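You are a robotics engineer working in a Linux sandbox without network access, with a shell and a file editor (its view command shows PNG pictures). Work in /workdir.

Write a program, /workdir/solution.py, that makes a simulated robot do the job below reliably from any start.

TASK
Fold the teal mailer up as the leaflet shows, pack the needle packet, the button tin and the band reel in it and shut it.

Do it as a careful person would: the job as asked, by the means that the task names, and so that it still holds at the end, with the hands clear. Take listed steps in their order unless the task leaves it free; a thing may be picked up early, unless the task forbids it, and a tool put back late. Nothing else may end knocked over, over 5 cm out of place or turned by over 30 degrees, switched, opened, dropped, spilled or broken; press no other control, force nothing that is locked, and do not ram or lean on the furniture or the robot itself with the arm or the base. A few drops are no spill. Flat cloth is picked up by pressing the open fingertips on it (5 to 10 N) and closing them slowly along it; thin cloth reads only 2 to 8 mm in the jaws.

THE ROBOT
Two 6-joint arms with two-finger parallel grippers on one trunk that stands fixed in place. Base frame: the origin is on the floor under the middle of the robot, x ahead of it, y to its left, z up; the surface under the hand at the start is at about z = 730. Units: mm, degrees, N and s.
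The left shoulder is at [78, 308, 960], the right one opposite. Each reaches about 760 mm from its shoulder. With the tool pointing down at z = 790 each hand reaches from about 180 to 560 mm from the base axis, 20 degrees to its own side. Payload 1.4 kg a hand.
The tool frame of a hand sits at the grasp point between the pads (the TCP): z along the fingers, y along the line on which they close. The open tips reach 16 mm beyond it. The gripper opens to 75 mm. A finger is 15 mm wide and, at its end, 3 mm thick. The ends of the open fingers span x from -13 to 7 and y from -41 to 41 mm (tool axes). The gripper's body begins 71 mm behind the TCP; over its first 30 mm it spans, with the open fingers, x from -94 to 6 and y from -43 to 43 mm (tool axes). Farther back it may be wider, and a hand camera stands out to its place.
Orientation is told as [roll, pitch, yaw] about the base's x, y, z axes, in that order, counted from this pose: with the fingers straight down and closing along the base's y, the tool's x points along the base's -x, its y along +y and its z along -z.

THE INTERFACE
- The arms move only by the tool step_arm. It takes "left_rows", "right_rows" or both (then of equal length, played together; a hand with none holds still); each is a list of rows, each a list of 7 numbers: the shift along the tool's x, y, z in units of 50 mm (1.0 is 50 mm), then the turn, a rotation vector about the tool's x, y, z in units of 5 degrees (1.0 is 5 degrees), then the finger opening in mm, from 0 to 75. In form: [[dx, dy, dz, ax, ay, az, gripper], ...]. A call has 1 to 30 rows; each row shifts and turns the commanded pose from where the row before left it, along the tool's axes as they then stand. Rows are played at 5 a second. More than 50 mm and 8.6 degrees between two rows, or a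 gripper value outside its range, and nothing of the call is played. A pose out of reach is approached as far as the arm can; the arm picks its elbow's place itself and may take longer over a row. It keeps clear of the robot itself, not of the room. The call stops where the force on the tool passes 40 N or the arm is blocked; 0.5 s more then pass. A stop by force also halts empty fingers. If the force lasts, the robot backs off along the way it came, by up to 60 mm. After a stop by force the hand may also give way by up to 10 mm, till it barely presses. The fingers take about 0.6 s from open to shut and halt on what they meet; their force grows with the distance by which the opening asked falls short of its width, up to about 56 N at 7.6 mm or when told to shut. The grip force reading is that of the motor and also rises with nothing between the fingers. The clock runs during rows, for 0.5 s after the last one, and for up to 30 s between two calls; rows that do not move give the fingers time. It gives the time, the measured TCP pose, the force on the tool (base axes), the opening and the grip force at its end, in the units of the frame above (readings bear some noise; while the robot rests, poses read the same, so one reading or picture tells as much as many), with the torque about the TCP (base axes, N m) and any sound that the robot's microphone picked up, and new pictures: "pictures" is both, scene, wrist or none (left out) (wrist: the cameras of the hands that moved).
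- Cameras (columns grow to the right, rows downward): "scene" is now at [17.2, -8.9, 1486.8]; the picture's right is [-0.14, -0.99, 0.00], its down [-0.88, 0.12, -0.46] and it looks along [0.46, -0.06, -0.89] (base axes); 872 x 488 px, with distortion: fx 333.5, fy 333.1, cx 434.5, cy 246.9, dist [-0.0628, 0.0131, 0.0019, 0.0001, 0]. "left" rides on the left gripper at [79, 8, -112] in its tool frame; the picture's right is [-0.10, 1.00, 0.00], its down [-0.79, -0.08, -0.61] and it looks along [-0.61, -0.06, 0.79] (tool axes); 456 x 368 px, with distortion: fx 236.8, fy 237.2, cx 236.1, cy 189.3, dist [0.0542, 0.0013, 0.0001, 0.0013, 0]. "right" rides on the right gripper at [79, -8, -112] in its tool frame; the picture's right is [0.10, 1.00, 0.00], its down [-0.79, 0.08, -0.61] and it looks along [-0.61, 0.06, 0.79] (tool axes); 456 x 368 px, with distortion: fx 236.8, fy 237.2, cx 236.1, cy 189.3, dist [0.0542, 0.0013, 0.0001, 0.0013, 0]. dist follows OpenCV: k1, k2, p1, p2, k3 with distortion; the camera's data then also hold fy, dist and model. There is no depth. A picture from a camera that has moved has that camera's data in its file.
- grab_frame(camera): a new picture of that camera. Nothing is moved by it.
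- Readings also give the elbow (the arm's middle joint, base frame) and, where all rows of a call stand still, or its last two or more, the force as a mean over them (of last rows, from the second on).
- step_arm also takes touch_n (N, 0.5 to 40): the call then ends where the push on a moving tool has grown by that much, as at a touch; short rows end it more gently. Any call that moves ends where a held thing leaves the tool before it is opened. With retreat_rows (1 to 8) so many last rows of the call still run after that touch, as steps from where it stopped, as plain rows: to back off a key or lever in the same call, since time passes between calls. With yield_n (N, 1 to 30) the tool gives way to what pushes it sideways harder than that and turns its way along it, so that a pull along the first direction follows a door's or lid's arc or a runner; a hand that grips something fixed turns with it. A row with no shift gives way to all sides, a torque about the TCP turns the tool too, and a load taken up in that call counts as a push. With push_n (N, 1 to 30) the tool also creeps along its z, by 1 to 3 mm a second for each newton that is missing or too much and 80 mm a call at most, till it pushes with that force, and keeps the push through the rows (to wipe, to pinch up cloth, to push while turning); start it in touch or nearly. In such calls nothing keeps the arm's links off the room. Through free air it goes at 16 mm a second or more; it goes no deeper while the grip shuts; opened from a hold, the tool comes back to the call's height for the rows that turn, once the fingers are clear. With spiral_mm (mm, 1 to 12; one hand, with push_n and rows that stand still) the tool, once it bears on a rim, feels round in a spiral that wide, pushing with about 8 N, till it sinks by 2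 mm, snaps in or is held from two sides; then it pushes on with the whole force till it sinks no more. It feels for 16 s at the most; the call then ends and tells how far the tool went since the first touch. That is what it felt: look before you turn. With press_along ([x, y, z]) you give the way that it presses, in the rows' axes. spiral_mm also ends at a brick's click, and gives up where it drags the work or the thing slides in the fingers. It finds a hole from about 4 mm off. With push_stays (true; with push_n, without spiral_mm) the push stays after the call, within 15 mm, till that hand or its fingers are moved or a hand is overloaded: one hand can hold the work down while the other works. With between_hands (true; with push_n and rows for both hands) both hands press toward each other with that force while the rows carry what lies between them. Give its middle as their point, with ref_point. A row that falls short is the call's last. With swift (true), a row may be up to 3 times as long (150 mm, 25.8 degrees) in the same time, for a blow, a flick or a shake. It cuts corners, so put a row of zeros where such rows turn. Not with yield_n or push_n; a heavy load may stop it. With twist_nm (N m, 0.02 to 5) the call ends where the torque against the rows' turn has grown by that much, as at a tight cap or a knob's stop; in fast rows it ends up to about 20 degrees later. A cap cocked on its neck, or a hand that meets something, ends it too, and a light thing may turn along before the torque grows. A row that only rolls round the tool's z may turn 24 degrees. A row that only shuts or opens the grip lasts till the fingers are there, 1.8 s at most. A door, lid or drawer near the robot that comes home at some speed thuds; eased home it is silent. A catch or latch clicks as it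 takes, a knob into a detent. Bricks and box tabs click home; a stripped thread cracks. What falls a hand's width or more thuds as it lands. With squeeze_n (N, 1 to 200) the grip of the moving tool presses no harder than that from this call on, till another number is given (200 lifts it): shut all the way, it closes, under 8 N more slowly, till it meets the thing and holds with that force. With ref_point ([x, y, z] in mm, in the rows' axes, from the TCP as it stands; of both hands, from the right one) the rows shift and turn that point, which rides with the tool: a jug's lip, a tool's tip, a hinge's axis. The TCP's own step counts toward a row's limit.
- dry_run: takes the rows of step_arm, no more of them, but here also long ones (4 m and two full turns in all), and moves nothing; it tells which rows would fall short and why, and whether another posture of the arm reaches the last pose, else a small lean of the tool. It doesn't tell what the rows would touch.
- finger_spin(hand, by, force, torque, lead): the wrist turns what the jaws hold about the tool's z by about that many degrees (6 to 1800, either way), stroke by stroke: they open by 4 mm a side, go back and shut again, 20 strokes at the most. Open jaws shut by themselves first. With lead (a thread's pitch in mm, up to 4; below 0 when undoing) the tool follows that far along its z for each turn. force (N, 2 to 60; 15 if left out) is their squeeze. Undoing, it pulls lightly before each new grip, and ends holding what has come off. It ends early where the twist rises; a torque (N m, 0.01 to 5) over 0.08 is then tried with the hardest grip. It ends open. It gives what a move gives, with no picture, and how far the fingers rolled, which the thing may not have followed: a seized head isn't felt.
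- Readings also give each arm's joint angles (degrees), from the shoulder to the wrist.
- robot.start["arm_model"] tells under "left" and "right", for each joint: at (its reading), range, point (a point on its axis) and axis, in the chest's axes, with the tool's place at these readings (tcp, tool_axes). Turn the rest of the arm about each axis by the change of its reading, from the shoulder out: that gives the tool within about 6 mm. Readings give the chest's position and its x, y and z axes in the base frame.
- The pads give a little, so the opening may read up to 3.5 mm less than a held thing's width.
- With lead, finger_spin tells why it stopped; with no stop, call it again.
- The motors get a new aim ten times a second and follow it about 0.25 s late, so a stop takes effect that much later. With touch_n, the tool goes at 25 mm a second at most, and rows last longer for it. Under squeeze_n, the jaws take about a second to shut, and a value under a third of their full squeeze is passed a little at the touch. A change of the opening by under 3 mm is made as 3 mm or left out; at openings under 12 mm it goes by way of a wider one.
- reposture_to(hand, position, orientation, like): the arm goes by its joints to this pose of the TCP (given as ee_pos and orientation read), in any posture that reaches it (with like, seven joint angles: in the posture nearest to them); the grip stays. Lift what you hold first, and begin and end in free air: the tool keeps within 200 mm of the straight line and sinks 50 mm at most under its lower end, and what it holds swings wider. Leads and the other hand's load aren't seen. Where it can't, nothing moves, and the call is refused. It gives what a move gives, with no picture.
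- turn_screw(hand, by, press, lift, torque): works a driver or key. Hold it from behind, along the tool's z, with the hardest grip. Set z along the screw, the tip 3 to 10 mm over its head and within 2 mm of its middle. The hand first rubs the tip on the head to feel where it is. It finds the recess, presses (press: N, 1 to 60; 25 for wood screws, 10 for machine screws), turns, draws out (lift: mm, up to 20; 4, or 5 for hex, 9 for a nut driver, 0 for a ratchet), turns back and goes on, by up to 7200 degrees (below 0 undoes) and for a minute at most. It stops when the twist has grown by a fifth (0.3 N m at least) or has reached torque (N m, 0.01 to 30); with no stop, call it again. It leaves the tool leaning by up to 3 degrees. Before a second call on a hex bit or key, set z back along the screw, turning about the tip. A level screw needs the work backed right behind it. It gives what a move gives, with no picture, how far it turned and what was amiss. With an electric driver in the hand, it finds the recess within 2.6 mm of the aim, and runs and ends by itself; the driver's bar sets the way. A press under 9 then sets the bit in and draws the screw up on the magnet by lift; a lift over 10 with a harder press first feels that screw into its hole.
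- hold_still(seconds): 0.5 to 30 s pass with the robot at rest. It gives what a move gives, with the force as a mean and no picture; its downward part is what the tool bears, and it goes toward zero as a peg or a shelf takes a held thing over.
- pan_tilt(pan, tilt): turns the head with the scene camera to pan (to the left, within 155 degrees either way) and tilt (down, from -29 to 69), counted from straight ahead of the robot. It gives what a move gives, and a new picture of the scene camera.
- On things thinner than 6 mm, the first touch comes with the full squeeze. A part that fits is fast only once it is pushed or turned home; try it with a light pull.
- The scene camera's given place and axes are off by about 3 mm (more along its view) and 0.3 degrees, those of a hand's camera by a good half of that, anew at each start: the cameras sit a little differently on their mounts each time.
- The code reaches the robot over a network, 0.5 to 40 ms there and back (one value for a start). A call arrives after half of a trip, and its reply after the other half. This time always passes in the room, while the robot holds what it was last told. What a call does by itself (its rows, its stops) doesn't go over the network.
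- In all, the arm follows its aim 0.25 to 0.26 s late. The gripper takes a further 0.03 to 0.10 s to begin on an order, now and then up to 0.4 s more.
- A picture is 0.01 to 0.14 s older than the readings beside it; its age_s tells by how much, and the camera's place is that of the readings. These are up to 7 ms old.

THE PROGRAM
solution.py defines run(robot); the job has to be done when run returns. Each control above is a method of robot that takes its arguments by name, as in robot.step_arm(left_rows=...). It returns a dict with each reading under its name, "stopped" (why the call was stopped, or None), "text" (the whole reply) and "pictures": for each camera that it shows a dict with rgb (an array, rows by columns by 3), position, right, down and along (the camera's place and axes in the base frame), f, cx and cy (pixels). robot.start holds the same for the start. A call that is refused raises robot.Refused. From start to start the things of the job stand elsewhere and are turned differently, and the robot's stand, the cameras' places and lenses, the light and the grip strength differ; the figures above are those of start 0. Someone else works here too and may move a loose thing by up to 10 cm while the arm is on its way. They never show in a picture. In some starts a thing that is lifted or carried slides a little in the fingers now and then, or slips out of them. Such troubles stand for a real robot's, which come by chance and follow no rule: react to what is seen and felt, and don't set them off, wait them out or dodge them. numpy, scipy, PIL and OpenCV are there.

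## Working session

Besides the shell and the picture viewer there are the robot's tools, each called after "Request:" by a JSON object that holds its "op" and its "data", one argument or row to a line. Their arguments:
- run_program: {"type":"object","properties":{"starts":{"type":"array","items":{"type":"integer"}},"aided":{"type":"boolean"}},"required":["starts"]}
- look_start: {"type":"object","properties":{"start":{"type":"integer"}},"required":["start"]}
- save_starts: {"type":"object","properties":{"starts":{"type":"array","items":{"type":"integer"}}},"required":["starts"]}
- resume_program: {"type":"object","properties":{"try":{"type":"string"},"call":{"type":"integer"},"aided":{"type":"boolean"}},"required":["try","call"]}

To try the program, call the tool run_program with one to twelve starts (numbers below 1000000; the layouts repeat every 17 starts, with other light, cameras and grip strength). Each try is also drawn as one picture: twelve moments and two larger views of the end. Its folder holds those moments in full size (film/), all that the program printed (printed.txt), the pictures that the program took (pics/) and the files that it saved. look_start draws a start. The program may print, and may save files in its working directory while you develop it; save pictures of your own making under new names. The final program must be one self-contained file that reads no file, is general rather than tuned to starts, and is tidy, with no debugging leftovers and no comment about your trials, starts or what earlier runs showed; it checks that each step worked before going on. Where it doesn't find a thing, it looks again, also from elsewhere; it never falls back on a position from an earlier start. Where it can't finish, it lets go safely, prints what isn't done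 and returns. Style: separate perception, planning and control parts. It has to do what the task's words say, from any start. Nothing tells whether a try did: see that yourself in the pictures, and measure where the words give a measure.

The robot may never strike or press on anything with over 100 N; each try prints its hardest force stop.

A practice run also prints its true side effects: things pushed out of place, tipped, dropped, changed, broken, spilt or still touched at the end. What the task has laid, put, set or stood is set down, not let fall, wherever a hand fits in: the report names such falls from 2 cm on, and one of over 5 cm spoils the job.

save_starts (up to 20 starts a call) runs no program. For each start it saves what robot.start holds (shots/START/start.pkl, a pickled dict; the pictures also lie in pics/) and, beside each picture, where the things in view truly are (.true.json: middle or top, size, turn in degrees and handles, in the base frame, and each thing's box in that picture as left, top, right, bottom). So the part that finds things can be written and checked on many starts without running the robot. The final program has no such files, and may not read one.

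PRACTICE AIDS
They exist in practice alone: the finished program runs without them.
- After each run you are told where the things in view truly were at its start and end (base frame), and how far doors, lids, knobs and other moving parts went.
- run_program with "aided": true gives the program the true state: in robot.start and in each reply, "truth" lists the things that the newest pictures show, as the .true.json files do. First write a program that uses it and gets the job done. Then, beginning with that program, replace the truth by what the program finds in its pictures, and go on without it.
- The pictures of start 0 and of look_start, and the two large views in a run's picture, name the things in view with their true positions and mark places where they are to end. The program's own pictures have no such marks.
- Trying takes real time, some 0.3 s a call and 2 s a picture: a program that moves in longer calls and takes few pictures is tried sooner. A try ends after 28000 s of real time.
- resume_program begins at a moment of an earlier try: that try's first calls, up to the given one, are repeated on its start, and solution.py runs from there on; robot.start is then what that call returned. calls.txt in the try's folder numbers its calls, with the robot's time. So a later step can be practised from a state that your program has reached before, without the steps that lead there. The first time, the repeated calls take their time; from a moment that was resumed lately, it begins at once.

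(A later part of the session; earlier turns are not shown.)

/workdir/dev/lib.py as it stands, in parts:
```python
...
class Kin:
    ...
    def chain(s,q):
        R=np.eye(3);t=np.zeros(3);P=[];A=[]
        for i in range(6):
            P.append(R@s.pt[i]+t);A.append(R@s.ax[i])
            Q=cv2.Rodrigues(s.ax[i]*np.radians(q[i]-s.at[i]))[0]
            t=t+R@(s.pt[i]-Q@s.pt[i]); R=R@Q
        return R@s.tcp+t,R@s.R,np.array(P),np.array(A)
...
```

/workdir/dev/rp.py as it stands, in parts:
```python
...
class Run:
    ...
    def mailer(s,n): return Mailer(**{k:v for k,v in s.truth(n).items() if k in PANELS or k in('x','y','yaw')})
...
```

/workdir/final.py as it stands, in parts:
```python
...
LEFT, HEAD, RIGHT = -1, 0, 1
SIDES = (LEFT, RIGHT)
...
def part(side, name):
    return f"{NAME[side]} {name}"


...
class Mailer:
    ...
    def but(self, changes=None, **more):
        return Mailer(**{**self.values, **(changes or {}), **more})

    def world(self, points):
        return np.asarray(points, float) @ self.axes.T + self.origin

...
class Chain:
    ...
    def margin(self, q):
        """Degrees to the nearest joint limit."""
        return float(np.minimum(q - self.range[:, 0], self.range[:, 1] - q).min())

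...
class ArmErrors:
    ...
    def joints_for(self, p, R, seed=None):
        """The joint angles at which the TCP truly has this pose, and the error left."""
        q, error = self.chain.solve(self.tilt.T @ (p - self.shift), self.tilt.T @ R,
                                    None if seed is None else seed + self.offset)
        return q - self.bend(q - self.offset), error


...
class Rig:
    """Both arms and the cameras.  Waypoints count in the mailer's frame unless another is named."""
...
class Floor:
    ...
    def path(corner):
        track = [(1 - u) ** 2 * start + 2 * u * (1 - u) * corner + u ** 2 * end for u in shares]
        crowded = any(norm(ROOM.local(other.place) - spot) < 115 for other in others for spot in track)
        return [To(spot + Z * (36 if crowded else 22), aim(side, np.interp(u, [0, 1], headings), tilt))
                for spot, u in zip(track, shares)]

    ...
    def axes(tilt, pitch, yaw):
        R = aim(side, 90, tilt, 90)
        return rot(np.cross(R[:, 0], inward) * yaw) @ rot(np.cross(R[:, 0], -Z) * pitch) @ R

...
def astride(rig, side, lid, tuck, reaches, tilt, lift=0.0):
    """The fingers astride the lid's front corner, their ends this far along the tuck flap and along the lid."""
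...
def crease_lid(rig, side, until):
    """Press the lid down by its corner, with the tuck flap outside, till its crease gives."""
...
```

Request:
{"op": "run_program", "data": {
  "starts": [317,323,324,325,326,327],
  "aided": true
}}

```text
start 317: the program ran to its end; ended at 1148 s after 609 calls; force stops 0; side effects: none; picture: runs/100_start317/film.png
truly, at the start (base frame, mm): teal mailer middle [388.0, -179.0, 731.0], turned -81.0 degrees; needle packet middle [610.0, -362.0, 738.0], turned -73.0 degrees; teal mailer inside top [392.0, -178.0, 733.0], turned -81.0 degrees; button tin middle [549.0, 304.0, 738.0], turned 123.0 degrees; band reel middle [348.0, -476.0, 738.0], turned 163.0 degrees; teal mailer right front ear middle [322.0, -304.0, 731.0], turned to -0.0 degrees (shut 90.0, open 0.0); teal mailer left front ear middle [287.0, -79.0, 731.0], turned to -0.0 degrees (shut 90.0, open 0.0); teal mailer left inner wall middle [357.0, 13.0, 731.0], turned to 0.0 degrees (shut 90.0, open 0.0); teal mailer right wall top middle [413.0, -337.0, 731.0], turned to 0.0 degrees (shut 90.0, open 0.0); teal mailer left wall top middle [363.0, -21.0, 731.0], turned to 0.0 degrees (shut 90.0, open 0.0); teal mailer right outer wall middle [407.0, -302.0, 731.0], turned to -0.0 degrees (shut 90.0, open 0.0); teal mailer right inner wall middle [418.0, -370.0, 731.0], turned to 0.0 degrees (shut 90.0, open 0.0); teal mailer left outer wall middle [368.0, -55.0, 731.0], turned to -0.0 degrees (shut 90.0, open 0.0); teal mailer front wall middle [303.0, -192.0, 731.0], turned to 0.0 degrees (shut 90.0, open 0.0); teal mailer right back ear middle [488.0, -278.0, 731.0], turned to 0.0 degrees (shut 90.0, open 0.0); teal mailer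 left back ear middle [453.0, -53.0, 731.0], turned to 0.0 degrees (shut 90.0, open 0.0)
truly, at the end (base frame, mm): frame riser middle [365.0, 466.0, 737.0], turned 90.0 degrees; wing nut middle [435.0, 466.0, 739.0], turned 16.0 degrees; frame riser middle [365.0, 524.0, 737.0], turned 90.0 degrees; wing nut middle [435.0, 524.0, 739.0], turned 4.0 degrees; frame riser middle [365.0, 582.0, 737.0], turned 90.0 degrees; wing nut middle [435.0, 582.0, 739.0], turned -8.0 degrees; teal mailer left wall top middle [367.0, 95.0, 795.0], turned to 80.5 degrees (shut 90.0, open 0.0); teal mailer right wall top middle [360.0, -86.0, 795.0], turned to 80.8 degrees (shut 90.0, open 0.0); teal mailer left outer wall middle [367.0, 98.0, 763.0], turned to 89.6 degrees (shut 90.0, open 0.0); heddle block middle [525.0, 630.0, 751.0], turned -96.0 degrees; teal mailer left inner wall middle [367.0, 91.0, 765.0], turned to 98.8 degrees (shut 90.0, open 0.0); teal mailer right outer wall middle [360.0, -89.0, 763.0], turned to 89.6 degrees (shut 90.0, open 0.0); teal mailer right inner wall middle [361.0, -82.0, 765.0], turned to 98.5 degrees (shut 90.0, open 0.0); wound shuttle middle [610.0, 555.0, 739.0], turned -93.0 degrees; teal mailer lid middle [364.0, 4.0, 792.0], turned to 91.3 degrees (shut 90.0, open 0.0)
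truly, parts that move: teal mailer right front ear turns from 90 (shut) to 0 (open) degrees: -0 at the start, -29.5 to 145.8 on the way, 89.5 at the end; teal mailer left front ear turns from 90 (shut) to 0 (open) degrees: -0 at the start, -29.5 to 146.1 on the way, 89.5 at the end; teal mailer left inner wall turns from 90 (shut) to 0 (open) degrees: 0 at the start, 0 to 109.5 on the way, 98.8 at the end; teal mailer right wall top turns from 90 (shut) to 0 (open) degrees: 0 at the start, -0.8 to 98.3 on the way, 80.8 at the end; teal mailer left wall top turns from 90 (shut) to 0 (open) degrees: 0 at the start, -0.8 to 98.1 on the way, 80.5 at the end; teal mailer right outer wall turns from 90 (shut) to 0 (open) degrees: -0 at the start, -0.5 to 90.4 on the way, 89.6 at the end; teal mailer right inner wall turns from 90 (shut) to 0 (open) degrees: 0 at the start, 0 to 109.8 on the way, 98.5 at the end; teal mailer left outer wall turns from 90 (shut) to 0 (open) degrees: -0 at the start, -1.7 to 90.4 on the way, 89.6 at the end

start 323: the program ran to its end; ended at 1179 s after 608 calls; force stops 0; side effects: none; picture: runs/100_start323/film.png
truly, at the start (base frame, mm): teal mailer middle [361.0, -40.0, 731.0], turned -114.0 degrees; needle packet middle [279.0, -385.0, 738.0], turned 75.0 degrees; teal mailer inside top [364.0, -41.0, 733.0], turned -114.0 degrees; button tin middle [325.0, 289.0, 738.0], turned -62.0 degrees; band reel middle [420.0, -286.0, 738.0], turned 69.0 degrees; teal mailer front wall middle [283.0, -4.0, 731.0], turned to 0.0 degrees (shut 90.0, open 0.0); teal mailer left front ear middle [331.0, 99.0, 731.0], turned to -0.0 degrees (shut 90.0, open 0.0); teal mailer left outer wall middle [412.0, 74.0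, 731.0], turned to -0.0 degrees (shut 90.0, open 0.0); teal mailer right front ear middle [237.0, -108.0, 731.0], turned to -0.0 degrees (shut 90.0, open 0.0); teal mailer left wall top middle [427.0, 106.0, 731.0], turned to 0.0 degrees (shut 90.0, open 0.0); teal mailer right inner wall middle [280.0, -216.0, 731.0], turned to 0.0 degrees (shut 90.0, open 0.0); teal mailer right outer wall middle [309.0, -153.0, 731.0], turned to -0.0 degrees (shut 90.0, open 0.0); teal mailer left inner wall middle [441.0, 137.0, 731.0], turned to 0.0 degrees (shut 90.0, open 0.0); teal mailer right wall top middle [295.0, -185.0, 731.0], turned to 0.0 degrees (shut 90.0, open 0.0); teal mailer back wall middle [439.0, -75.0, 731.0], turned to -0.0 degrees (shut 90.0, open 0.0); teal mailer right back ear middle [390.0, -178.0, 731.0], turned to 0.0 degrees (shut 90.0, open 0.0)
truly, at the end (base frame, mm): teal mailer middle [376.0, 3.0, 731.0], turned -92.0 degrees; wing nut middle [335.0, 466.0, 739.0], turned 16.0 degrees; frame riser middle [265.0, 466.0, 737.0], turned 90.0 degrees; wing nut middle [335.0, 524.0, 739.0], turned 4.0 degrees; frame riser middle [265.0, 524.0, 737.0], turned 90.0 degrees; heddle block middle [425.0, 565.0, 751.0], turned -84.0 degrees; wing nut middle [335.0, 582.0, 739.0], turned -8.0 degrees; frame riser middle [265.0, 582.0, 737.0], turned 90.0 degrees; wound shuttle middle [510.0, 555.0, 739.0], turned -93.0 degrees; heddle block middle [425.0, 630.0, 751.0], turned -96.0 degrees; teal mailer left wall top middle [378.0, 93.0, 795.0], turned to 80.9 degrees (shut 90.0, open 0.0); teal mailer right wall top middle [373.0, -87.0, 795.0], turned to 81.0 degrees (shut 90.0, open 0.0); teal mailer left outer wall middle [379.0, 97.0, 763.0],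 turned to 89.6 degrees (shut 90.0, open 0.0); teal mailer right outer wall middle [373.0, -90.0, 763.0], turned to 89.6 degrees (shut 90.0, open 0.0); teal mailer left inner wall middle [378.0, 90.0, 765.0], turned to 98.4 degrees (shut 90.0, open 0.0); teal mailer right inner wall middle [374.0, -83.0, 765.0], turned to 98.3 degrees (shut 90.0, open 0.0)
truly, parts that move: teal mailer front wall turns from 90 (shut) to 0 (open) degrees: 0 at the start, 0 to 150 on the way, 89.3 at the end; teal mailer left front ear turns from 90 (shut) to 0 (open) degrees: -0 at the start, -30.5 to 146.5 on the way, 89.5 at the end; teal mailer left outer wall turns from 90 (shut) to 0 (open) degrees: -0 at the start, -0.1 to 90.4 on the way, 89.6 at the end; teal mailer right front ear turns from 90 (shut) to 0 (open) degrees: -0 at the start, -30.5 to 146.9 on the way, 89.5 at the end; teal mailer left wall top turns from 90 (shut) to 0 (open) degrees: 0 at the start, -0.7 to 98.3 on the way, 80.9 at the end; teal mailer right inner wall turns from 90 (shut) to 0 (open) degrees: 0 at the start, 0 to 110.7 on the way, 98.3 at the end; teal mailer right outer wall turns from 90 (shut) to 0 (open) degrees: -0 at the start, -2 to 90.4 on the way, 89.6 at the end; teal mailer left inner wall turns from 90 (shut) to 0 (open) degrees: 0 at the start, 0 to 110.7 on the way, 98.4 at the end

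start 324: the program ran to its end; ended at 1257 s after 655 calls; force stops 0; side effects: none; picture: runs/100_start324/film.png
truly, at the start (base frame, mm): teal mailer middle [434.0, -9.0, 731.0], turned -9.0 degrees; needle packet middle [430.0, -194.0, 738.0], turned 24.0 degrees; teal mailer inside top [435.0, -5.0, 733.0], turned -9.0 degrees; button tin middle [486.0, 353.0, 738.0], turned -67.0 degrees; band reel middle [370.0, -304.0, 738.0], turned -153.0 degrees; teal mailer left back ear middle [335.0, 91.0, 731.0], turned to 0.0 degrees (shut 90.0, open 0.0); teal mailer left lid wing middle [356.0, 174.0, 731.0], turned to 0.0 degrees (shut 90.0, open 0.0); teal mailer left outer wall middle [311.0, 10.0, 731.0], turned to -0.0 degrees (shut 90.0, open 0.0); teal mailer left wall top middle [276.0, 15.0, 731.0], turned to -0.0 degrees (shut 90.0, open 0.0); teal mailer left inner wall middle [242.0, 20.0, 731.0], turned to -0.0 degrees (shut 90.0, open 0.0); teal mailer left front ear middle [309.0, -75.0, 731.0], turned to -0.0 degrees (shut 90.0, open 0.0); teal mailer back wall middle [447.0, 75.0, 731.0], turned to -0.0 degrees (shut 90.0, open 0.0); teal mailer lid middle [460.0, 158.0, 731.0], turned to -0.0 degrees (shut 90.0, open 0.0); teal mailer front wall middle [421.0, -94.0, 731.0], turned to 0.0 degrees (shut 90.0, open 0.0); teal mailer tuck flap middle [472.0, 237.0, 731.0], turned to -0.0 degrees (shut 90.0, open 0.0); teal mailer right back ear middle [559.0, 56.0, 731.0], turned to 0.0 degrees (shut 90.0, open 0.0)
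truly, at the end (base frame, mm): frame riser middle [315.0, 616.0, 737.0], turned 90.0 degrees; wing nut middle [385.0, 616.0, 739.0], turned 16.0 degrees; teal mailer left wall top middle [382.0, 91.0, 795.0], turned to 82.3 degrees (shut 90.0, open 0.0); teal mailer right wall top middle [380.0, -90.0, 795.0], turned to 81.0 degrees (shut 90.0, open 0.0); frame riser middle [315.0, 674.0, 737.0], turned 90.0 degrees; wing nut middle [385.0, 674.0, 739.0], turned 4.0 degrees; teal mailer left outer wall middle [382.0, 94.0, 763.0], turned to 89.6 degrees (shut 90.0, open 0.0); teal mailer right outer wall middle [380.0, -93.0, 763.0], turned to 89.6 degrees (shut 90.0, open 0.0); teal mailer left inner wall middle [382.0, 87.0, 764.0], turned to 97.0 degrees (shut 90.0, open 0.0); teal mailer right inner wall middle [380.0, -86.0, 765.0], turned to 98.2 degrees (shut 90.0, open 0.0); frame riser middle [315.0, 732.0, 737.0], turned 90.0 degrees; heddle block middle [475.0, 715.0, 751.0], turned -84.0 degrees; wing nut middle [385.0, 732.0, 739.0], turned -8.0 degrees; teal mailer lid middle [381.0, 1.0, 792.0], turned to 91.3 degrees (shut 90.0, open 0.0); wound shuttle middle [560.0, 705.0, 739.0], turned -93.0 degrees
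truly, parts that move: teal mailer left back ear turns from 90 (shut) to 0 (open) degrees: 0 at the start, -48 to 138.6 on the way, 89.5 at the end; teal mailer left lid wing turns from 90 (shut) to 0 (open) degrees: 0 at the start, -0.8 to 159.2 on the way, 94.9 at the end; teal mailer left outer wall turns from 90 (shut) to 0 (open) degrees: -0 at the start, -3.7 to 90.4 on the way, 89.6 at the end; teal mailer left wall top turns from 90 (shut) to 0 (open) degrees: -0 at the start, -0.8 to 98.2 on the way, 82.3 at the end; teal mailer left inner wall turns from 90 (shut) to 0 (open) degrees: -0 at the start, -0 to 108 on the way, 97 at the end; teal mailer left front ear turns from 90 (shut) to 0 (open) degrees: -0 at the start, -33.7 to 146.7 on the way, 89.5 at the end; teal mailer back wall turns from 90 (shut) to 0 (open) degrees: -0 at the start, -0 to 152.5 on the way, 91.2 at the end; teal mailer lid turns from 90 (shut) to 0 (open) degrees: -0 at the start, -1.8 to 91.3 on the way, 91.3 at the end

start 325: the program ran to its end; ended at 1147 s after 624 calls; force stops 0; side effects: none; picture: runs/100_start325/film.png
truly, at the start (base frame, mm): teal mailer middle [339.0, -37.0, 731.0], turned -79.0 degrees; needle packet middle [525.0, -409.0, 738.0], turned 55.0 degrees; teal mailer inside top [343.0, -37.0, 733.0], turned -79.0 degrees; button tin middle [419.0, 280.0, 738.0], turned 139.0 degrees; band reel middle [338.0, -358.0, 738.0], turned -151.0 degrees; teal mailer left front ear middle [235.0, 59.0, 731.0], turned to -0.0 degrees (shut 90.0, open 0.0); teal mailer left outer wall middle [316.0, 86.0, 731.0], turned to -0.0 degrees (shut 90.0, open 0.0); teal mailer front wall middle [255.0, -53.0, 731.0], turned to 0.0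 degrees (shut 90.0, open 0.0); teal mailer left wall top middle [310.0, 120.0, 731.0], turned to 0.0 degrees (shut 90.0, open 0.0); teal mailer right inner wall middle [374.0, -228.0, 731.0], turned to 0.0 degrees (shut 90.0, open 0.0); teal mailer right front ear middle [277.0, -164.0, 731.0], turned to -0.0 degrees (shut 90.0, open 0.0); teal mailer right wall top middle [368.0, -194.0, 731.0], turned to 0.0 degrees (shut 90.0, open 0.0); teal mailer left inner wall middle [303.0, 154.0, 731.0], turned to 0.0 degrees (shut 90.0, open 0.0); teal mailer right outer wall middle [362.0, -160.0, 731.0], turned to -0.0 degrees (shut 90.0, open 0.0); teal mailer left back ear middle [401.0, 90.0, 731.0], turned to 0.0 degrees (shut 90.0, open 0.0); teal mailer back wall middle [423.0, -22.0, 731.0], turned to -0.0 degrees (shut 90.0, open 0.0)
truly, at the end (base frame, mm): teal mailer middle [388.0, -5.0, 731.0], turned -92.0 degrees; needle packet middle [387.0, -6.0, 741.0], turned -2.0 degrees; teal mailer inside top [392.0, -5.0, 733.0], turned -92.0 degrees; button tin middle [404.0, 39.0, 741.0], turned 65.0 degrees; band reel middle [403.0, -50.0, 741.0], turned -51.0 degrees; frame riser middle [315.0, 516.0, 737.0], turned 90.0 degrees; wing nut middle [385.0, 516.0, 739.0], turned 16.0 degrees; frame riser middle [315.0, 574.0, 737.0], turned 90.0 degrees; wing nut middle [385.0, 574.0, 739.0], turned 4.0 degrees; frame riser middle [315.0, 632.0, 737.0], turned 90.0 degrees; wing nut middle [385.0, 632.0, 739.0], turned -8.0 degrees; heddle block middle [475.0, 615.0, 751.0], turned -84.0 degrees; teal mailer right lid wing middle [416.0, -87.0, 847.0], turned to 90.9 degrees (shut 90.0, open 0.0); teal mailer left lid wing middle [421.0, 77.0, 847.0], turned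 to 87.7 degrees (shut 90.0, open 0.0); teal mailer right wall top middle [385.0, -95.0, 795.0], turned to 81.4 degrees (shut 90.0, open 0.0); teal mailer left wall top middle [391.0, 86.0, 795.0], turned to 81.5 degrees (shut 90.0, open 0.0)
truly, parts that move: teal mailer left front ear turns from 90 (shut) to 0 (open) degrees: -0 at the start, -26.9 to 147.1 on the way, 89.5 at the end; teal mailer left outer wall turns from 90 (shut) to 0 (open) degrees: -0 at the start, -4.3 to 90.4 on the way, 89.6 at the end; teal mailer front wall turns from 90 (shut) to 0 (open) degrees: 0 at the start, 0 to 148.6 on the way, 89.6 at the end; teal mailer left wall top turns from 90 (shut) to 0 (open) degrees: 0 at the start, -0.8 to 98.3 on the way, 81.5 at the end; teal mailer right inner wall turns from 90 (shut) to 0 (open) degrees: 0 at the start, 0 to 109.4 on the way, 97.9 at the end; teal mailer right front ear turns from 90 (shut) to 0 (open) degrees: -0 at the start, -26.9 to 146.7 on the way, 89.5 at the end; teal mailer right wall top turns from 90 (shut) to 0 (open) degrees: 0 at the start, -0.8 to 98.2 on the way, 81.4 at the end; teal mailer left inner wall turns from 90 (shut) to 0 (open) degrees: 0 at the start, -0.1 to 110.5 on the way, 97.8 at the end
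the disc is no longer where it was; trying again
the left hand cannot reach [477.   9. 923.]; trying again
the left hand cannot reach [477.   9. 923.]; trying again
the left hand cannot reach [477.   9. 923.]; trying again
the left hand cannot reach [477.   9. 923.]; trying again
the left hand cannot reach [477.   9. 923.]; trying again
the left hand cannot reach [477.   9. 923.]; giving up

start 326: the program ran to its end; ended at 1163 s after 606 calls; force stops 1, the hardest at 40 N; side effects: none; picture: runs/100_start326/film.png
truly, at the start (base frame, mm): teal mailer middle [383.0, 81.0, 731.0], turned -59.0 degrees; needle packet middle [554.0, -309.0, 738.0], turned -90.0 degrees; teal mailer inside top [387.0, 83.0, 733.0], turned -59.0 degrees; button tin middle [416.0, 369.0, 738.0], turned 20.0 degrees; band reel middle [426.0, -190.0, 738.0], turned 31.0 degrees; teal mailer left outer wall middle [320.0, 188.0, 731.0], turned to -0.0 degrees (shut 90.0, open 0.0); teal mailer left wall top middle [302.0, 218.0, 731.0], turned to 0.0 degrees (shut 90.0, open 0.0); teal mailer left back ear middle [398.0, 222.0, 731.0], turned to 0.0 degrees (shut 90.0, open 0.0); teal mailer right front ear middle [369.0, -60.0, 731.0], turned to -0.0 degrees (shut 90.0, open 0.0); teal mailer left inner wall middle [284.0, 248.0, 731.0], turned to 0.0 degrees (shut 90.0, open 0.0); teal mailer left front ear middle [253.0, 136.0, 731.0], turned to -0.0 degrees (shut 90.0, open 0.0); teal mailer back wall middle [457.0, 125.0, 731.0], turned to -0.0 degrees (shut 90.0, open 0.0); teal mailer front wall middle [310.0, 37.0, 731.0], turned to 0.0 degrees (shut 90.0, open 0.0); teal mailer right outer wall middle [447.0, -27.0, 731.0], turned to -0.0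 degrees (shut 90.0, open 0.0); teal mailer left lid wing middle [476.0, 258.0, 731.0], turned to 0.0 degrees (shut 90.0, open 0.0); teal mailer right wall top middle [465.0, -57.0, 731.0], turned to 0.0 degrees (shut 90.0, open 0.0)
truly, at the end (base frame, mm): frame riser middle [315.0, 566.0, 737.0], turned 90.0 degrees; wing nut middle [385.0, 566.0, 739.0], turned 16.0 degrees; frame riser middle [315.0, 624.0, 737.0], turned 90.0 degrees; wing nut middle [385.0, 624.0, 739.0], turned 4.0 degrees; teal mailer left wall top middle [367.0, 95.0, 795.0], turned to 80.5 degrees (shut 90.0, open 0.0); teal mailer right wall top middle [358.0, -85.0, 795.0], turned to 80.1 degrees (shut 90.0, open 0.0); frame riser middle [315.0, 682.0, 737.0], turned 90.0 degrees; teal mailer left outer wall middle [368.0, 99.0, 763.0], turned to 89.6 degrees (shut 90.0, open 0.0); wing nut middle [385.0, 682.0, 739.0], turned -8.0 degrees; heddle block middle [475.0, 665.0, 751.0], turned -84.0 degrees; teal mailer left inner wall middle [367.0, 92.0, 765.0], turned to 98.7 degrees (shut 90.0, open 0.0); teal mailer right outer wall middle [358.0, -88.0, 763.0], turned to 89.6 degrees (shut 90.0, open 0.0); teal mailer right inner wall middle [358.0, -81.0, 765.0], turned to 99.2 degrees (shut 90.0, open 0.0); teal mailer right lid wing middle [360.0, -76.0, 769.0], turned to 90.4 degrees (shut 90.0, open 0.0); wound shuttle middle [560.0, 655.0, 739.0], turned -93.0 degrees; heddle block middle [475.0, 730.0, 751.0], turned -96.0 degrees
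truly, parts that move: teal mailer left outer wall turns from 90 (shut) to 0 (open) degrees: -0 at the start, -2.4 to 90.4 on the way, 89.6 at the end; teal mailer left wall top turns from 90 (shut) to 0 (open) degrees: 0 at the start, -0.7 to 98 on the way, 80.5 at the end; teal mailer left back ear turns from 90 (shut) to 0 (open) degrees: 0 at the start, -23.3 to 143.6 on the way, 89.5 at the end; teal mailer right front ear turns from 90 (shut) to 0 (open) degrees: -0 at the start, -24.9 to 148.4 on the way, 89.5 at the end; teal mailer left inner wall turns from 90 (shut) to 0 (open) degrees: 0 at the start, 0 to 109.6 on the way, 98.7 at the end; teal mailer left front ear turns from 90 (shut) to 0 (open) degrees: -0 at the start, -24.9 to 148.3 on the way, 89.5 at the end; teal mailer back wall turns from 90 (shut) to 0 (open) degrees: -0 at the start, -0 to 146.5 on the way, 91.1 at the end; teal mailer front wall turns from 90 (shut) to 0 (open) degrees: 0 at the start, 0 to 148 on the way, 89.3 at the end
stopped in row 10 (right hand): the force on the tool passed its limit at 40 N (the readings are from after the stop); the commanded pose is now the measured one; trying again

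start 327: the program ran to its end; ended at 1156 s after 610 calls; force stops 0; side effects: none; picture: runs/100_start327/film.png
truly, at the start (base frame, mm): teal mailer middle [330.0, -22.0, 731.0], turned -107.0 degrees; needle packet middle [533.0, -307.0, 738.0], turned 104.0 degrees; teal mailer inside top [334.0, -23.0, 733.0], turned -107.0 degrees; button tin middle [312.0, 326.0, 738.0], turned 47.0 degrees; band reel middle [325.0, -375.0, 738.0], turned 74.0 degrees; teal mailer front wall middle [248.0, 3.0, 731.0], turned to 0.0 degrees (shut 90.0, open 0.0); teal mailer left front ear middle [282.0, 111.0, 731.0], turned to -0.0 degrees (shut 90.0, open 0.0); teal mailer left outer wall middle [366.0, 97.0, 731.0], turned to -0.0 degrees (shut 90.0, open 0.0); teal mailer left wall top middle [376.0, 131.0, 731.0], turned to 0.0 degrees (shut 90.0, open 0.0); teal mailer left inner wall middle [386.0, 163.0, 731.0], turned to 0.0 degrees (shut 90.0, open 0.0); teal mailer right front ear middle [216.0, -107.0, 731.0], turned to -0.0 degrees (shut 90.0, open 0.0); teal mailer back wall middle [412.0, -47.0, 731.0], turned to -0.0 degrees (shut 90.0, open 0.0); teal mailer left back ear middle [443.0, 62.0, 731.0], turned to 0.0 degrees (shut 90.0, open 0.0); teal mailer right outer wall middle [293.0, -142.0, 731.0], turned to -0.0 degrees (shut 90.0, open 0.0); teal mailer right wall top middle [283.0, -175.0, 731.0], turned to 0.0 degrees (shut 90.0, open 0.0); teal mailer right back ear middle [377.0, -156.0, 731.0], turned to 0.0 degrees (shut 90.0, open 0.0)
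truly, at the end (base frame, mm): wing nut middle [285.0, 516.0, 739.0], turned 16.0 degrees; frame riser middle [215.0, 516.0, 737.0], turned 90.0 degrees; wing nut middle [285.0, 574.0, 739.0], turned 4.0 degrees; heddle block middle [375.0, 615.0, 751.0], turned -84.0 degrees; frame riser middle [215.0, 574.0, 737.0], turned 90.0 degrees; wing nut middle [285.0, 632.0, 739.0], turned -8.0 degrees; wound shuttle middle [460.0, 605.0, 739.0], turned -93.0 degrees; heddle block middle [375.0, 680.0, 751.0], turned -96.0 degrees; teal mailer right wall top middle [374.0, -88.0, 795.0], turned to 83.2 degrees (shut 90.0, open 0.0); teal mailer left wall top middle [381.0, 92.0, 795.0], turned to 80.0 degrees (shut 90.0, open 0.0); teal mailer right outer wall middle [373.0, -91.0, 763.0], turned to 89.6 degrees (shut 90.0, open 0.0); teal mailer left outer wall middle [381.0, 96.0, 763.0], turned to 89.6 degrees (shut 90.0, open 0.0); teal mailer right inner wall middle [374.0, -84.0, 764.0], turned to 96.1 degrees (shut 90.0, open 0.0); teal mailer left inner wall middle [381.0, 89.0, 765.0], turned to 99.3 degrees (shut 90.0, open 0.0); teal mailer lid middle [377.0, 2.0, 792.0], turned to 91.3 degrees (shut 90.0, open 0.0)
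truly, parts that move: teal mailer front wall turns from 90 (shut) to 0 (open) degrees: 0 at the start, 0 to 149.6 on the way, 89.2 at the end; teal mailer left front ear turns from 90 (shut) to 0 (open) degrees: -0 at the start, -29.4 to 146.2 on the way, 89.5 at the end; teal mailer left outer wall turns from 90 (shut) to 0 (open) degrees: -0 at the start, -0.4 to 90.4 on the way, 89.6 at the end; teal mailer left wall top turns from 90 (shut) to 0 (open) degrees: 0 at the start, -0.7 to 98.2 on the way, 80 at the end; teal mailer left inner wall turns from 90 (shut) to 0 (open) degrees: 0 at the start, 0 to 109.9 on the way, 99.3 at the end; teal mailer right front ear turns from 90 (shut) to 0 (open) degrees: -0 at the start, -29.4 to 146.5 on the way, 89.5 at the end; teal mailer back wall turns from 90 (shut) to 0 (open) degrees: -0 at the start, -0 to 148.8 on the way, 91.2 at the end; teal mailer left back ear turns from 90 (shut) to 0 (open) degrees: 0 at the start, -28 to 145.7 on the way, 89.5 at the end
stopped in row 4 (left hand): the held thing left the tool; the commanded pose is now the measured one; trying again
```

```bash
cd /workdir; sed -n '/== 11/,$p' runs/100_start325/out.txt | grep -v " t=.* true" | cut -c1-200; echo; grep -n -B6 -A8 "STOP" runs/100_start326/out.txt | cut -c1-230; echo; grep -n -B4 -A8 ">>> stopped" runs/100_start327/out.txt | cut -c1-230
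```

```text
== 11 fold the tuck flap from #471 t=896
#475 inspect (386,-3,-90) d(-0,0,0) L=-1/-1 T=0/0
#477 approach (388,-3,-90) d(2,0,0) B=90/89
#481 hold_lid (387,-3,-90) d(2,1,0) B=90/90
#483 approach (387,-3,-90) d(2,1,0) L=-0/0 T=0/0
#487 hold_tuck (387,-2,-90) d(2,1,0) L=0/0 T=0/-0
#500 inspect (382,-3,-91) d(0,0,0) L=0/-0 T=51/51
== 12 fold the left wing from #500 t=942
#504 inspect (382,-3,-91) d(0,0,0) L=0/-0 T=51/51 lw=0/1
#506 approach (384,-2,-91) d(2,1,0) L=1/-0 T=49/51
#510 hold_tuck (384,-2,-91) d(2,1,0) L=2/1 T=49/50
#528 inspect (386,-4,-92) d(0,0,-0) L=1/0 T=50/50 lw=90/88
== 13 fold the right wing from #528 t=990
#532 inspect (386,-4,-92) d(-0,0,0) L=1/0 T=50/50 rw=0/0
#534 approach (388,-4,-92) d(2,0,0) L=2/0 T=48/50
#538 hold_tuck (387,-4,-92) d(1,0,0) L=2/0 T=49/51
#558 inspect (388,-4,-92) d(0,1,0) L=0/-0 T=50/51 rw=94/91
== 14 shut the lid from #558 t=1039
#562 inspect (388,-4,-92) d(-0,1,0) B=91/90 L=-1/-0 T=51/51
#562 >>> the left hand cannot reach [477.   9. 923.]; trying again
#573 inspect (388,-4,-92) d(-0,1,0) B=91/90 L=-1/-0 T=51/51
#573 >>> the left hand cannot reach [477.   9. 923.]; trying again
#584 inspect (388,-4,-91) d(-0,1,1) B=91/90 L=-1/-0 T=51/51
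#584 >>> the left hand cannot reach [477.   9. 923.]; trying again
#595 inspect (387,-4,-92) d(-1,1,0) B=91/90 L=-2/-0 T=51/51
#595 >>> the left hand cannot reach [477.   9. 923.]; trying again
#606 inspect (388,-4,-92) d(-0,1,0) B=91/90 L=-2/-0 T=51/51
#606 >>> the left hand cannot reach [477.   9. 923.]; trying again
#617 inspect (388,-4,-92) d(-0,1,0) B=91/90 L=-2/-0 T=51/51
#617 >>> the left hand cannot reach [477.   9. 923.]; giving up
Traceback (most recent call last):
  File "/workdir/dev/harness.py", line 89, in run
    snap(i); Pr(f'== {i} {name} from #{tap.n} t={tap.t:.0f}'); F.attempt(job.rig,stage,*([tries] if tries else [])); snap(i+1)
                                                               ~~~~~~~~~^^^^^^^^^^^^^^^^^^^^^^^^^^^^^^^^^^^^^^^^^^^
  File "/workdir/final.py", line 2453, in attempt
    raise Failed("no try is left")
final.Failed: no try is left


1-== 0 find the mailer and calibrate the arms from #0 t=0
2-== 1 put the blank in place from #44 t=99
3-#46 place_blank (385,82,-59) d(2,1,-0) 
4-#60 place_blank (385,82,-59) d(2,1,-0) 
5-#62 drag (385,82,-59) d(2,1,-0) 
6:#64 STOP stopped in row 10 (right hand): the force on the tool passed its limit at 40 N (the readings are from after the stop); the commanded pose is now the measured one place_blank:2275 drag:1495
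7-#64 NOTE stopped in row 10 (right hand) the force on the tool passed its limit at 40 N (the readings are from after the stop); the commanded pose is now the measured one
8-#64 >>> stopped in row 10 (right hand): the force on the tool passed its limit at 40 N (the readings are from after the stop); the commanded pose is now the measured one; trying again
9-#73 place_blank (358,44,-61) d(2,1,0) 
10-#76 place_blank (358,44,-61) d(2,1,0) 
11-#78 drag (358,44,-61) d(2,1,0) 
12-#82 place_blank (342,15,-61) d(2,2,-0) 
13-#85 place_blank (342,15,-61) d(2,2,-0) 
14-== 2 fold the back wall up from #115 t=249
--
51-#337 inspect (382,1,-90) d(2,2,-0) F=88/86 B=86/85 rbe=86/84
52-== 8 roll the left side wall over from #337 t=664
53-#341 inspect (382,1,-90) d(2,2,-0) F=89/86 B=86/85 lo=2/0 lt=-2/-1 li=-2/1
54-#343 approach (382,1,-90) d(2,2,-0) B=86/85
55-#347 hold_lid (377,0,-90) d(3,2,-0) B=90/89
56-#353 get_under_flap (377,-0,-90) d(3,2,-0) B=89/88 lo=21/17
57:#362 STOP stopped in row 11 (left hand): the held thing left the tool; the commanded pose is now the measured one <lambda>:2346 roll_flap:1853 latch_flap:1865
58-#362 NOTE stopped in row 11 (left hand) the held thing left the tool; the commanded pose is now the measured one
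59-#364 NOTE heard click, click
60-#374 inspect (371,1,-90) d(2,1,0) F=89/88 B=91/90 lo=89/90 lt=74/80 li=80/99
61-== 9 roll the right side wall over from #374 t=726
62-#378 inspect (371,2,-90) d(2,2,0) F=89/88 B=91/90 ro=3/1 rt=-1/1 ri=-0/1
63-#380 approach (372,2,-90) d(3,2,-0) 
64-#385 hold_front_wall (390,1,-91) d(3,2,-1) B=91/90
65-#390 approach (390,1,-90) d(3,2,-0) B=91/90
66-#394 hold_lid (390,2,-91) d(5,2,-1) B=91/91
67-#400 get_under_flap (390,3,-90) d(4,2,-0) B=91/90 ro=18/17
68:#409 STOP stopped in row 10 (right hand): the held thing left the tool; the commanded pose is now the measured one <lambda>:2346 roll_flap:1853 latch_flap:1865
69-#409 NOTE stopped in row 10 (right hand) the held thing left the tool; the commanded pose is now the measured one
70-#411 NOTE heard click, click
71-#421 inspect (386,2,-91) d(2,2,0) F=90/89 B=90/90 ro=89/90 rt=81/80 ri=98/99
72-== 10 pack the needle packet, the button tin and the band reel from #421 t=806
73-#423 take_stock (386,2,-91) d(2,2,0) things packet[309. 173.   8.] tin[-367.   24.    8.] reel[320. -71.   8.] 
74-#433 pack (386,2,-91) d(2,2,0) 
75-#440 take_stock (387,3,-91) d(3,2,0) things packet[ 2. -2. 11.] tin[-367.   24.    8.] reel[321. -72.   8.] 
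76-#450 pack (387,3,-91) d(3,2,0) 

72-#420 pack (387,-3,-91) d(2,-1,0) 
73-#427 take_stock (387,-3,-90) d(2,-1,1) things packet[ 1.  1. 11.] tin[-329.  -78.    8.] reel[372. -59.   8.] 
74-#436 STOP stopped in row 4 (left hand): the held thing left the tool; the commanded pose is now the measured one pack:2382 pack:2133 carry:2067
75-#436 NOTE stopped in row 4 (left hand) the held thing left the tool; the commanded pose is now the measured one
76:#436 >>> stopped in row 4 (left hand): the held thing left the tool; the commanded pose is now the measured one; trying again
77-#445 take_stock (387,-3,-91) d(2,-1,0) things packet[ 1.  1. 11.] tin[-322.  -72.    8.] reel[372. -58.   8.] 
78-#455 pack (387,-3,-91) d(2,-1,0) 
79-#462 take_stock (388,-3,-90) d(3,-1,1) things packet[ 1. -0. 11.] tin[-44.  13.  11.] reel[372. -60.   8.] 
80-#472 pack (388,-3,-90) d(3,-1,1) 
81-#479 take_stock (389,-3,-90) d(4,-1,1) things packet[-0. -1. 11.] tin[-44.  12.  11.] reel[43. 12. 11.] 
82-== 11 fold the tuck flap from #480 t=898
83-#484 inspect (386,-4,-90) d(1,-2,1) L=-2/-2 T=-0/0
84-#486 approach (388,-3,-90) d(3,-1,1) B=91/90
```

```bash
cd /workdir; for s in 317 323 324 325 326 327; do echo $s; sed -n '/== 11/,/== 14/p' runs/100_start$s/out.txt | grep -E "approach|hold_tuck|inspect" | grep -A1 -B1 hold_tuck | cut -c1-100 | grep -v "^--" | paste - - - | cut -c1-220; done
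```

```text
317
#490 approach (382,1,-91) d(4,1,0) L=0/-0 T=0/0	#494 hold_tuck (382,1,-91) d(4,1,0) L=0/-0 T=1/1	#507 inspect (379,0,-91) d(1,0,-0) L=-1/0 T=56/56
#513 approach (382,0,-91) d(4,0,-0) L=1/0 T=54/56	#517 hold_tuck (382,1,-91) d(4,1,-0) L=1/-0 T=54/56	#536 inspect (380,0,-92) d(1,0,0) L=-1/-1 T=57/57 lw=93/89
#542 approach (383,0,-92) d(4,0,0) L=1/-1 T=55/57	#546 hold_tuck (384,-0,-92) d(4,-0,0) L=2/0 T=54/56	#565 inspect (381,1,-92) d(1,1,0) L=-0/-1 T=57/57 rw=93/90
323
#489 approach (382,-1,-90) d(1,0,-0) L=-0/0 T=0/-0	#493 hold_tuck (382,-1,-90) d(1,0,-0) L=-0/0 T=0/0	#506 inspect (380,-1,-91) d(1,-0,0) L=0/-0 T=65/65
#512 approach (381,-1,-91) d(2,0,0) L=1/-0 T=64/65	#516 hold_tuck (384,-0,-91) d(2,-0,0) L=2/1 T=64/64	#535 inspect (383,-1,-91) d(-0,-1,0) L=1/0 T=64/65 lw=92/90
#541 approach (384,-1,-91) d(1,-1,-0) L=2/0 T=64/65	#545 hold_tuck (386,-1,-91) d(2,-0,0) L=2/1 T=64/65	#564 inspect (387,-1,-90) d(1,-1,1) L=2/1 T=64/65 rw=91/89
324
#515 approach (385,0,-90) d(1,1,-0) L=-0/-0 T=1/0	#519 hold_tuck (386,0,-90) d(2,1,-0) L=-0/-0 T=0/-0	#532 inspect (383,1,-91) d(-0,1,-1) L=0/0 T=62/61
#538 approach (384,1,-91) d(1,1,-1) L=1/0 T=61/61	#542 hold_tuck (385,2,-91) d(2,2,0) L=1/0 T=61/61	#561 inspect (386,0,-92) d(-1,0,-1) L=0/0 T=61/61 lw=89/86
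#563 approach (388,0,-92) d(1,0,-1) L=1/0 T=61/61	#567 hold_tuck (388,1,-92) d(1,1,-1) L=1/0 T=61/61	#583 inspect (388,1,-92) d(-1,1,-0) L=-0/-0 T=62/61 lw=97/95
#589 approach (390,1,-92) d(1,1,-0) L=1/-0 T=60/61	#593 hold_tuck (391,1,-92) d(2,1,-0) L=-0/-0 T=61/62	#611 inspect (392,2,-92) d(-1,1,-1) L=-0/-0 T=62/61 rw=93/92
325
#483 approach (387,-3,-90) d(2,1,0) L=-0/0 T=0/0	#487 hold_tuck (387,-2,-90) d(2,1,0) L=0/0 T=0/-0	#500 inspect (382,-3,-91) d(0,0,0) L=0/-0 T=51/51
#506 approach (384,-2,-91) d(2,1,0) L=1/-0 T=49/51	#510 hold_tuck (384,-2,-91) d(2,1,0) L=2/1 T=49/50	#528 inspect (386,-4,-92) d(0,0,-0) L=1/0 T=50/50 lw=90/88
#534 approach (388,-4,-92) d(2,0,0) L=2/0 T=48/50	#538 hold_tuck (387,-4,-92) d(1,0,0) L=2/0 T=49/51	#558 inspect (388,-4,-92) d(0,1,0) L=0/-0 T=50/51 rw=94/91
326
#487 approach (385,3,-91) d(4,2,-0) L=1/-0 T=-2/-0	#491 hold_tuck (384,3,-91) d(4,1,-0) L=1/-0 T=-1/0	#504 inspect (383,3,-91) d(3,2,-0) L=0/-0 T=53/53
#510 approach (385,2,-91) d(5,1,-0) L=2/-0 T=51/53	#514 hold_tuck (386,3,-91) d(5,2,-0) L=2/0 T=50/52	#534 inspect (384,2,-92) d(3,1,0) L=-1/-1 T=54/54 lw=91/90
#540 approach (386,2,-92) d(5,1,-0) L=1/-1 T=52/54	#544 hold_tuck (386,2,-92) d(5,1,0) L=2/-0 T=52/54	#562 inspect (385,4,-91) d(3,2,-0) L=0/-1 T=54/55 rw=92/90
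327
#492 approach (388,-3,-91) d(3,-1,0) L=0/0 T=-1/0	#496 hold_tuck (388,-3,-91) d(3,-1,0) L=-0/0 T=0/0	#509 inspect (386,-4,-91) d(2,-2,0) L=-0/0 T=71/71
#515 approach (388,-3,-91) d(4,-1,0) L=1/0 T=70/71	#519 hold_tuck (389,-3,-91) d(5,-1,0) L=0/0 T=72/72	#537 inspect (388,-4,-91) d(1,-1,-0) L=-0/-0 T=71/71 lw=92/88
#543 approach (390,-4,-91) d(3,-1,-0) L=1/-0 T=70/71	#547 hold_tuck (391,-4,-91) d(3,-1,-0) L=1/0 T=71/71	#566 inspect (390,-3,-91) d(1,-0,0) L=0/0 T=71/71 rw=92/89
```

```bash
cd /workdir; cat > dev/reachmap.py <<'E'
"""reach of the box skills over tolerated poses, with real calibrations"""
import sys,glob,pickle,collections,traceback,copy; sys.path.insert(0,'/workdir')
import final as F
from final import *
np.set_printoptions(precision=1,suppress=True,linewidth=200)
def jobs(i,pat='/workdir/runs/*/snaps.pkl',least=85):
    seen=set()
    for f in sorted(glob.glob(pat),reverse=True):
        nm=f.split('/')[-2]
        if int(nm[:3])<least or nm[4:] in seen: continue
        try: s=pickle.load(open(f,'rb')); j=pickle.loads(s[i][1])
        except Exception as e: continue
        seen.add(nm[4:]); yield nm,j
def play(s,plan,trims,options,tries=3):
    for h,steps in plan.items():
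        a=s.arms[h]; a.goal=a.command=a.motors=steps[-1][0]; a.opening=steps[-1][1]; a.force=steps[-1][2]; a.gap=max(2.1,a.opening); a.slide=np.zeros(6)
    s.clicks+=1
Rig.play=play; Rig.wait=lambda s,t:None; Rig.anchor=lambda s,*a:None
def look(rig,*c,cameras=()):
    if traceback.extract_stack()[-2].name=='get_under_flap':
        for sd in SIDES:
            if rig.mailer[part(sd,'outer')]<10 and part(sd,'outer') in c[1][0]: rig.mailer=rig.mailer.but({part(sd,'outer'):22})
    return 0
F.look=look
def trial(job,fn):
    try: fn(job.rig); return None
    except Failed as e: return ' '.join(f'{f.name}:{f.lineno}' for f in traceback.extract_tb(e.__traceback__)[1:] if f.name not in('move','go','fly','steps','reach','<lambda>','<dictcomp>'))+' '+str(e)[4:9]
if __name__=='__main__':
    J=list(jobs(14)); print([n for n,_ in J])
    for tuck in (48,52,56,60,66,75):
        print(tuck,end=': ')
        for x in (363,372,380,389,398):
            bad=collections.Counter()
            for n,j in J[:10]:
                for y,yaw in((0,-90),(-8,-93),(8,-87),(-8,-87),(8,-93)):
                    k=copy.deepcopy(j); k.rig.mailer=k.rig.mailer.but(x=x,y=y,yaw=yaw,tuck=tuck,lid=-1,back=91)
                    bad[trial(k,lambda r:crease_lid(r,LEFT,68))]+=1
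            print(x,{a:b for a,b in bad.items() if a},end=' ')
        print()
E
time python3 dev/reachmap.py; sed -n '/^class Chain/,/^class ArmErrors/p' src/a_geometry.py | head -90; grep -n "^def aim" -A12 src/a_geometry.py
```

```text
['100_start327', '100_start326', '100_start325', '100_start324', '100_start323', '100_start317', '093_start318', '087_start254', '087_start251', '087_start250', '087_start248', '087_start246', '087_start244', '087_start242', '086_start227', '086_start226']
48: 363 {'crease_lid:1964 approach:1452 left ': 1} 372 {'crease_lid:1964 approach:1452 left ': 4} 380 {'crease_lid:1964 approach:1452 left ': 9} 389 {'crease_lid:1964 approach:1452 left ': 16} 398 {'crease_lid:1964 approach:1452 left ': 20, 'crease_lid:1965 left ': 1} 
52: 363 {} 372 {'crease_lid:1964 approach:1452 left ': 1} 380 {'crease_lid:1964 approach:1452 left ': 4} 389 {'crease_lid:1964 approach:1452 left ': 11} 398 {'crease_lid:1964 approach:1452 left ': 19} 
56: 363 {} 372 {} 380 {'crease_lid:1964 approach:1452 left ': 1} 389 {'crease_lid:1964 approach:1452 left ': 5} 398 {'crease_lid:1964 approach:1452 left ': 14} 
60: 363 {} 372 {} 380 {} 389 {'crease_lid:1964 approach:1452 left ': 2} 398 {'crease_lid:1964 approach:1452 left ': 10} 
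66: 363 {} 372 {} 380 {} 389 {} 398 {'crease_lid:1964 approach:1452 left ': 2} 
75: 363 {} 372 {} 380 {} 389 {} 398 {} 
class Chain:
    """Forward and inverse kinematics of one arm, from the robot's arm model."""

    def __init__(self, start, side):
        model = start["arm_model"][NAME[side]]
        chest = np.array(start["chest position"], float)
        self.side = side
        self.zero = np.array(model["at"], float)[JOINTS]
        self.range = np.array(model["range"], float)[JOINTS]
        self.points = np.array(model["point"], float)[JOINTS] + chest
        self.axes = np.array([unit(axis) for axis in np.array(model["axis"], float)[JOINTS]])
        self.tcp = np.array(model["tcp"], float) + chest
        u, _, vt = np.linalg.svd(np.array(model["tool_axes"], float).T)
        self.tool = u @ vt

    def links(self, q):
        """TCP, tool axes, and a point and the axis of each joint."""
        R, t, points, axes = np.eye(3), np.zeros(3), [], []
        for point, axis, angle in zip(self.points, self.axes, q - self.zero):
            points.append(R @ point + t)
            axes.append(R @ axis)
            turn = rot(axis * angle)
            t = t + R @ (point - turn @ point)
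            R = R @ turn
        return R @ self.tcp + t, R @ self.tool, np.array(points), np.array(axes)

    def pose(self, q):
        return self.links(q)[:2]

    def solve(self, p, R, seed=None):
        """Joint angles for a TCP pose, near the seed or in the usual posture, and the error left."""
        if seed is None:
            wrist = p + R @ WRIST_CENTRE - self.points[0]
            seed = [self.side * np.degrees(np.arctan2(wrist[1], wrist[0])), 30, 70, 30, 90, 0]
        q = np.array(seed, float)
        for _ in range(60):
            p_now, R_now, points, axes = self.links(q)
            error = np.r_[p - p_now, 3 * rot_vector(R @ R_now.T)]
            if np.abs(error).max() < 0.02:
                break
            jacobian = np.vstack([np.radians(np.cross(axes, p_now - points)).T, 3 * axes.T])
            step = np.linalg.solve(jacobian.T @ jacobian + 1e-3 * np.eye(6), jacobian.T @ error)
            q += step * min(1.0, 20 / np.abs(step).max())
        return q, norm(error)

    def margin(self, q):
        """Degrees to the nearest joint limit."""
        return float(np.minimum(q - self.range[:, 0], self.range[:, 1] - q).min())

    def gravity(self, q):
        """Torque in N m that the arm's own weight puts on each joint."""
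        _, R, points, axes = self.links(q)
        masses = [(1, 1.3, (points[1] + points[2]) / 2), (2, 1.0, (points[2] + points[3]) / 2),
                  (3, 0.45, points[3]), (4, 0.4, points[4]), (5, 0.75, points[5] + R[:, 2] * 50)]
        torque = np.zeros(6)
        for link, mass, centre in masses:
            arms, ax = centre - points[:link + 1], axes[:link + 1]
            torque[:link + 1] += 9.81e-3 * mass * (arms[:, 0] * ax[:, 1] - arms[:, 1] * ax[:, 0])
        return torque

    def spheres(self, q, opening):
        """Centres and radii of spheres that roughly fill the arm; those of the fingers come first."""
        p, R, points, axes = self.links(q)
        finger = [(0, 12, 3), (-2, -4, 4), (-16, -6, 3), (-2, -25, 7), (-30, -25, 6), (-4, -52, 11),
                  (-45, -50, 11), (-86, -62, 11)]
        hand = [(x, f * (opening / 2 + r), z, r) for x, z, r in finger for f in (-1, 1)]
        hand += [(x, y, -80, 12) for x in (-80, -44, -6) for y in (-31, 31)]
        hand += [(-44, 0, z, 31) for z in (-95, -125, -155, -185)]
        hand += [(79, -8 * self.side, -112, 17), (50, 0, -112, 8), (20, 0, -112, 8)]
        hand = np.array(hand, float)
        wrist = p + R @ WRIST_CENTRE
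        ahead = unit(points[4] - wrist)
        up = np.cross(axes[3], ahead)
        up *= np.sign(up @ (points[3] - wrist))
        arm = [(*(wrist + ahead * 45), 31), (*(wrist + ahead * 68), 31), (*(wrist + ahead * 50 + up * 40), 28)]
        arm += [(*(points[3] + axes[3] * a), 33) for a in (-15, 15)]
        arm += [(*(points[2] + (points[3] - points[2]) * u), 38) for u in (0.8, 0.6, 0.4, 0.2)]
        arm = np.array(arm)
        return np.vstack([hand[:, :3] @ R.T + p, arm[:, :3]]), np.r_[hand[:, 3], arm[:, 3]]
64:def aim(side, heading, tilt, roll=0.0, lean=0.0):
65-    """Tool axes in the mailer's frame, given for the right hand and mirrored for the left.
66-
67-    The fingers are tilted from straight down toward the heading (0 is +Y, 90 is inward).
68-    """
69-    return (rot(Z * (side * heading + 90)) @ rot(-Y * tilt) @ rot(X * side * lean)
70-            @ FINGERS_DOWN @ rot(Z * side * roll))
71-
72-
73-def _panels():
74-    """name: (parent, a point of the crease, outward direction, convex outline) of the flat blank."""
75-    def both(half):
76-        return half + [(-x, y) for x, y in half[::-1]]
real	0m36.524s
user	0m35.520s
sys	0m0.932s
```

```bash
cd /workdir; cat > /tmp/t.py <<'E'
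import sys; sys.path.insert(0,'/workdir/dev')
from reachmap import *
J=dict(jobs(14)); j=J['100_start325']; rig=j.rig; arm=rig.arms[LEFT]; print(arm.chain.range.T)
for x,tuck in((388,51),(398,48),(380,66)):
    rig.mailer=rig.mailer.but(x=x,tuck=tuck)
    for tilt in(72,80,64):
      for lift in(36,10,0):
        w=astride(rig,LEFT,-1,tuck,(18,12),tilt,lift); R=rig.mailer.axes@w.axes; p=rig.mailer.world(w.tip)-R[:,2]*TIP
        q,e=arm.errors.joints_for(p,R,None); print(x,tuck,tilt,lift,q,round(e,1),round(arm.chain.margin(q)),R[:,2].round(2)*10,w.opening.round())
E
python3 /tmp/t.py
```

```text
[[-148.  -88.    2.  -88.    2. -118.]
 [ 173.  118.  175.   88.  178.  118.]]Traceback (most recent call last):
  File "/tmp/t.py", line 9, in <module>
    q,e=arm.errors.joints_for(p,R,None); print(x,tuck,tilt,lift,q,round(e,1),round(arm.chain.margin(q)),R[:,2].round(2)*10,w.opening.round())
                                                                                                                           ^^^^^^^^^^^^^^^
AttributeError: 'float' object has no attribute 'round'
```

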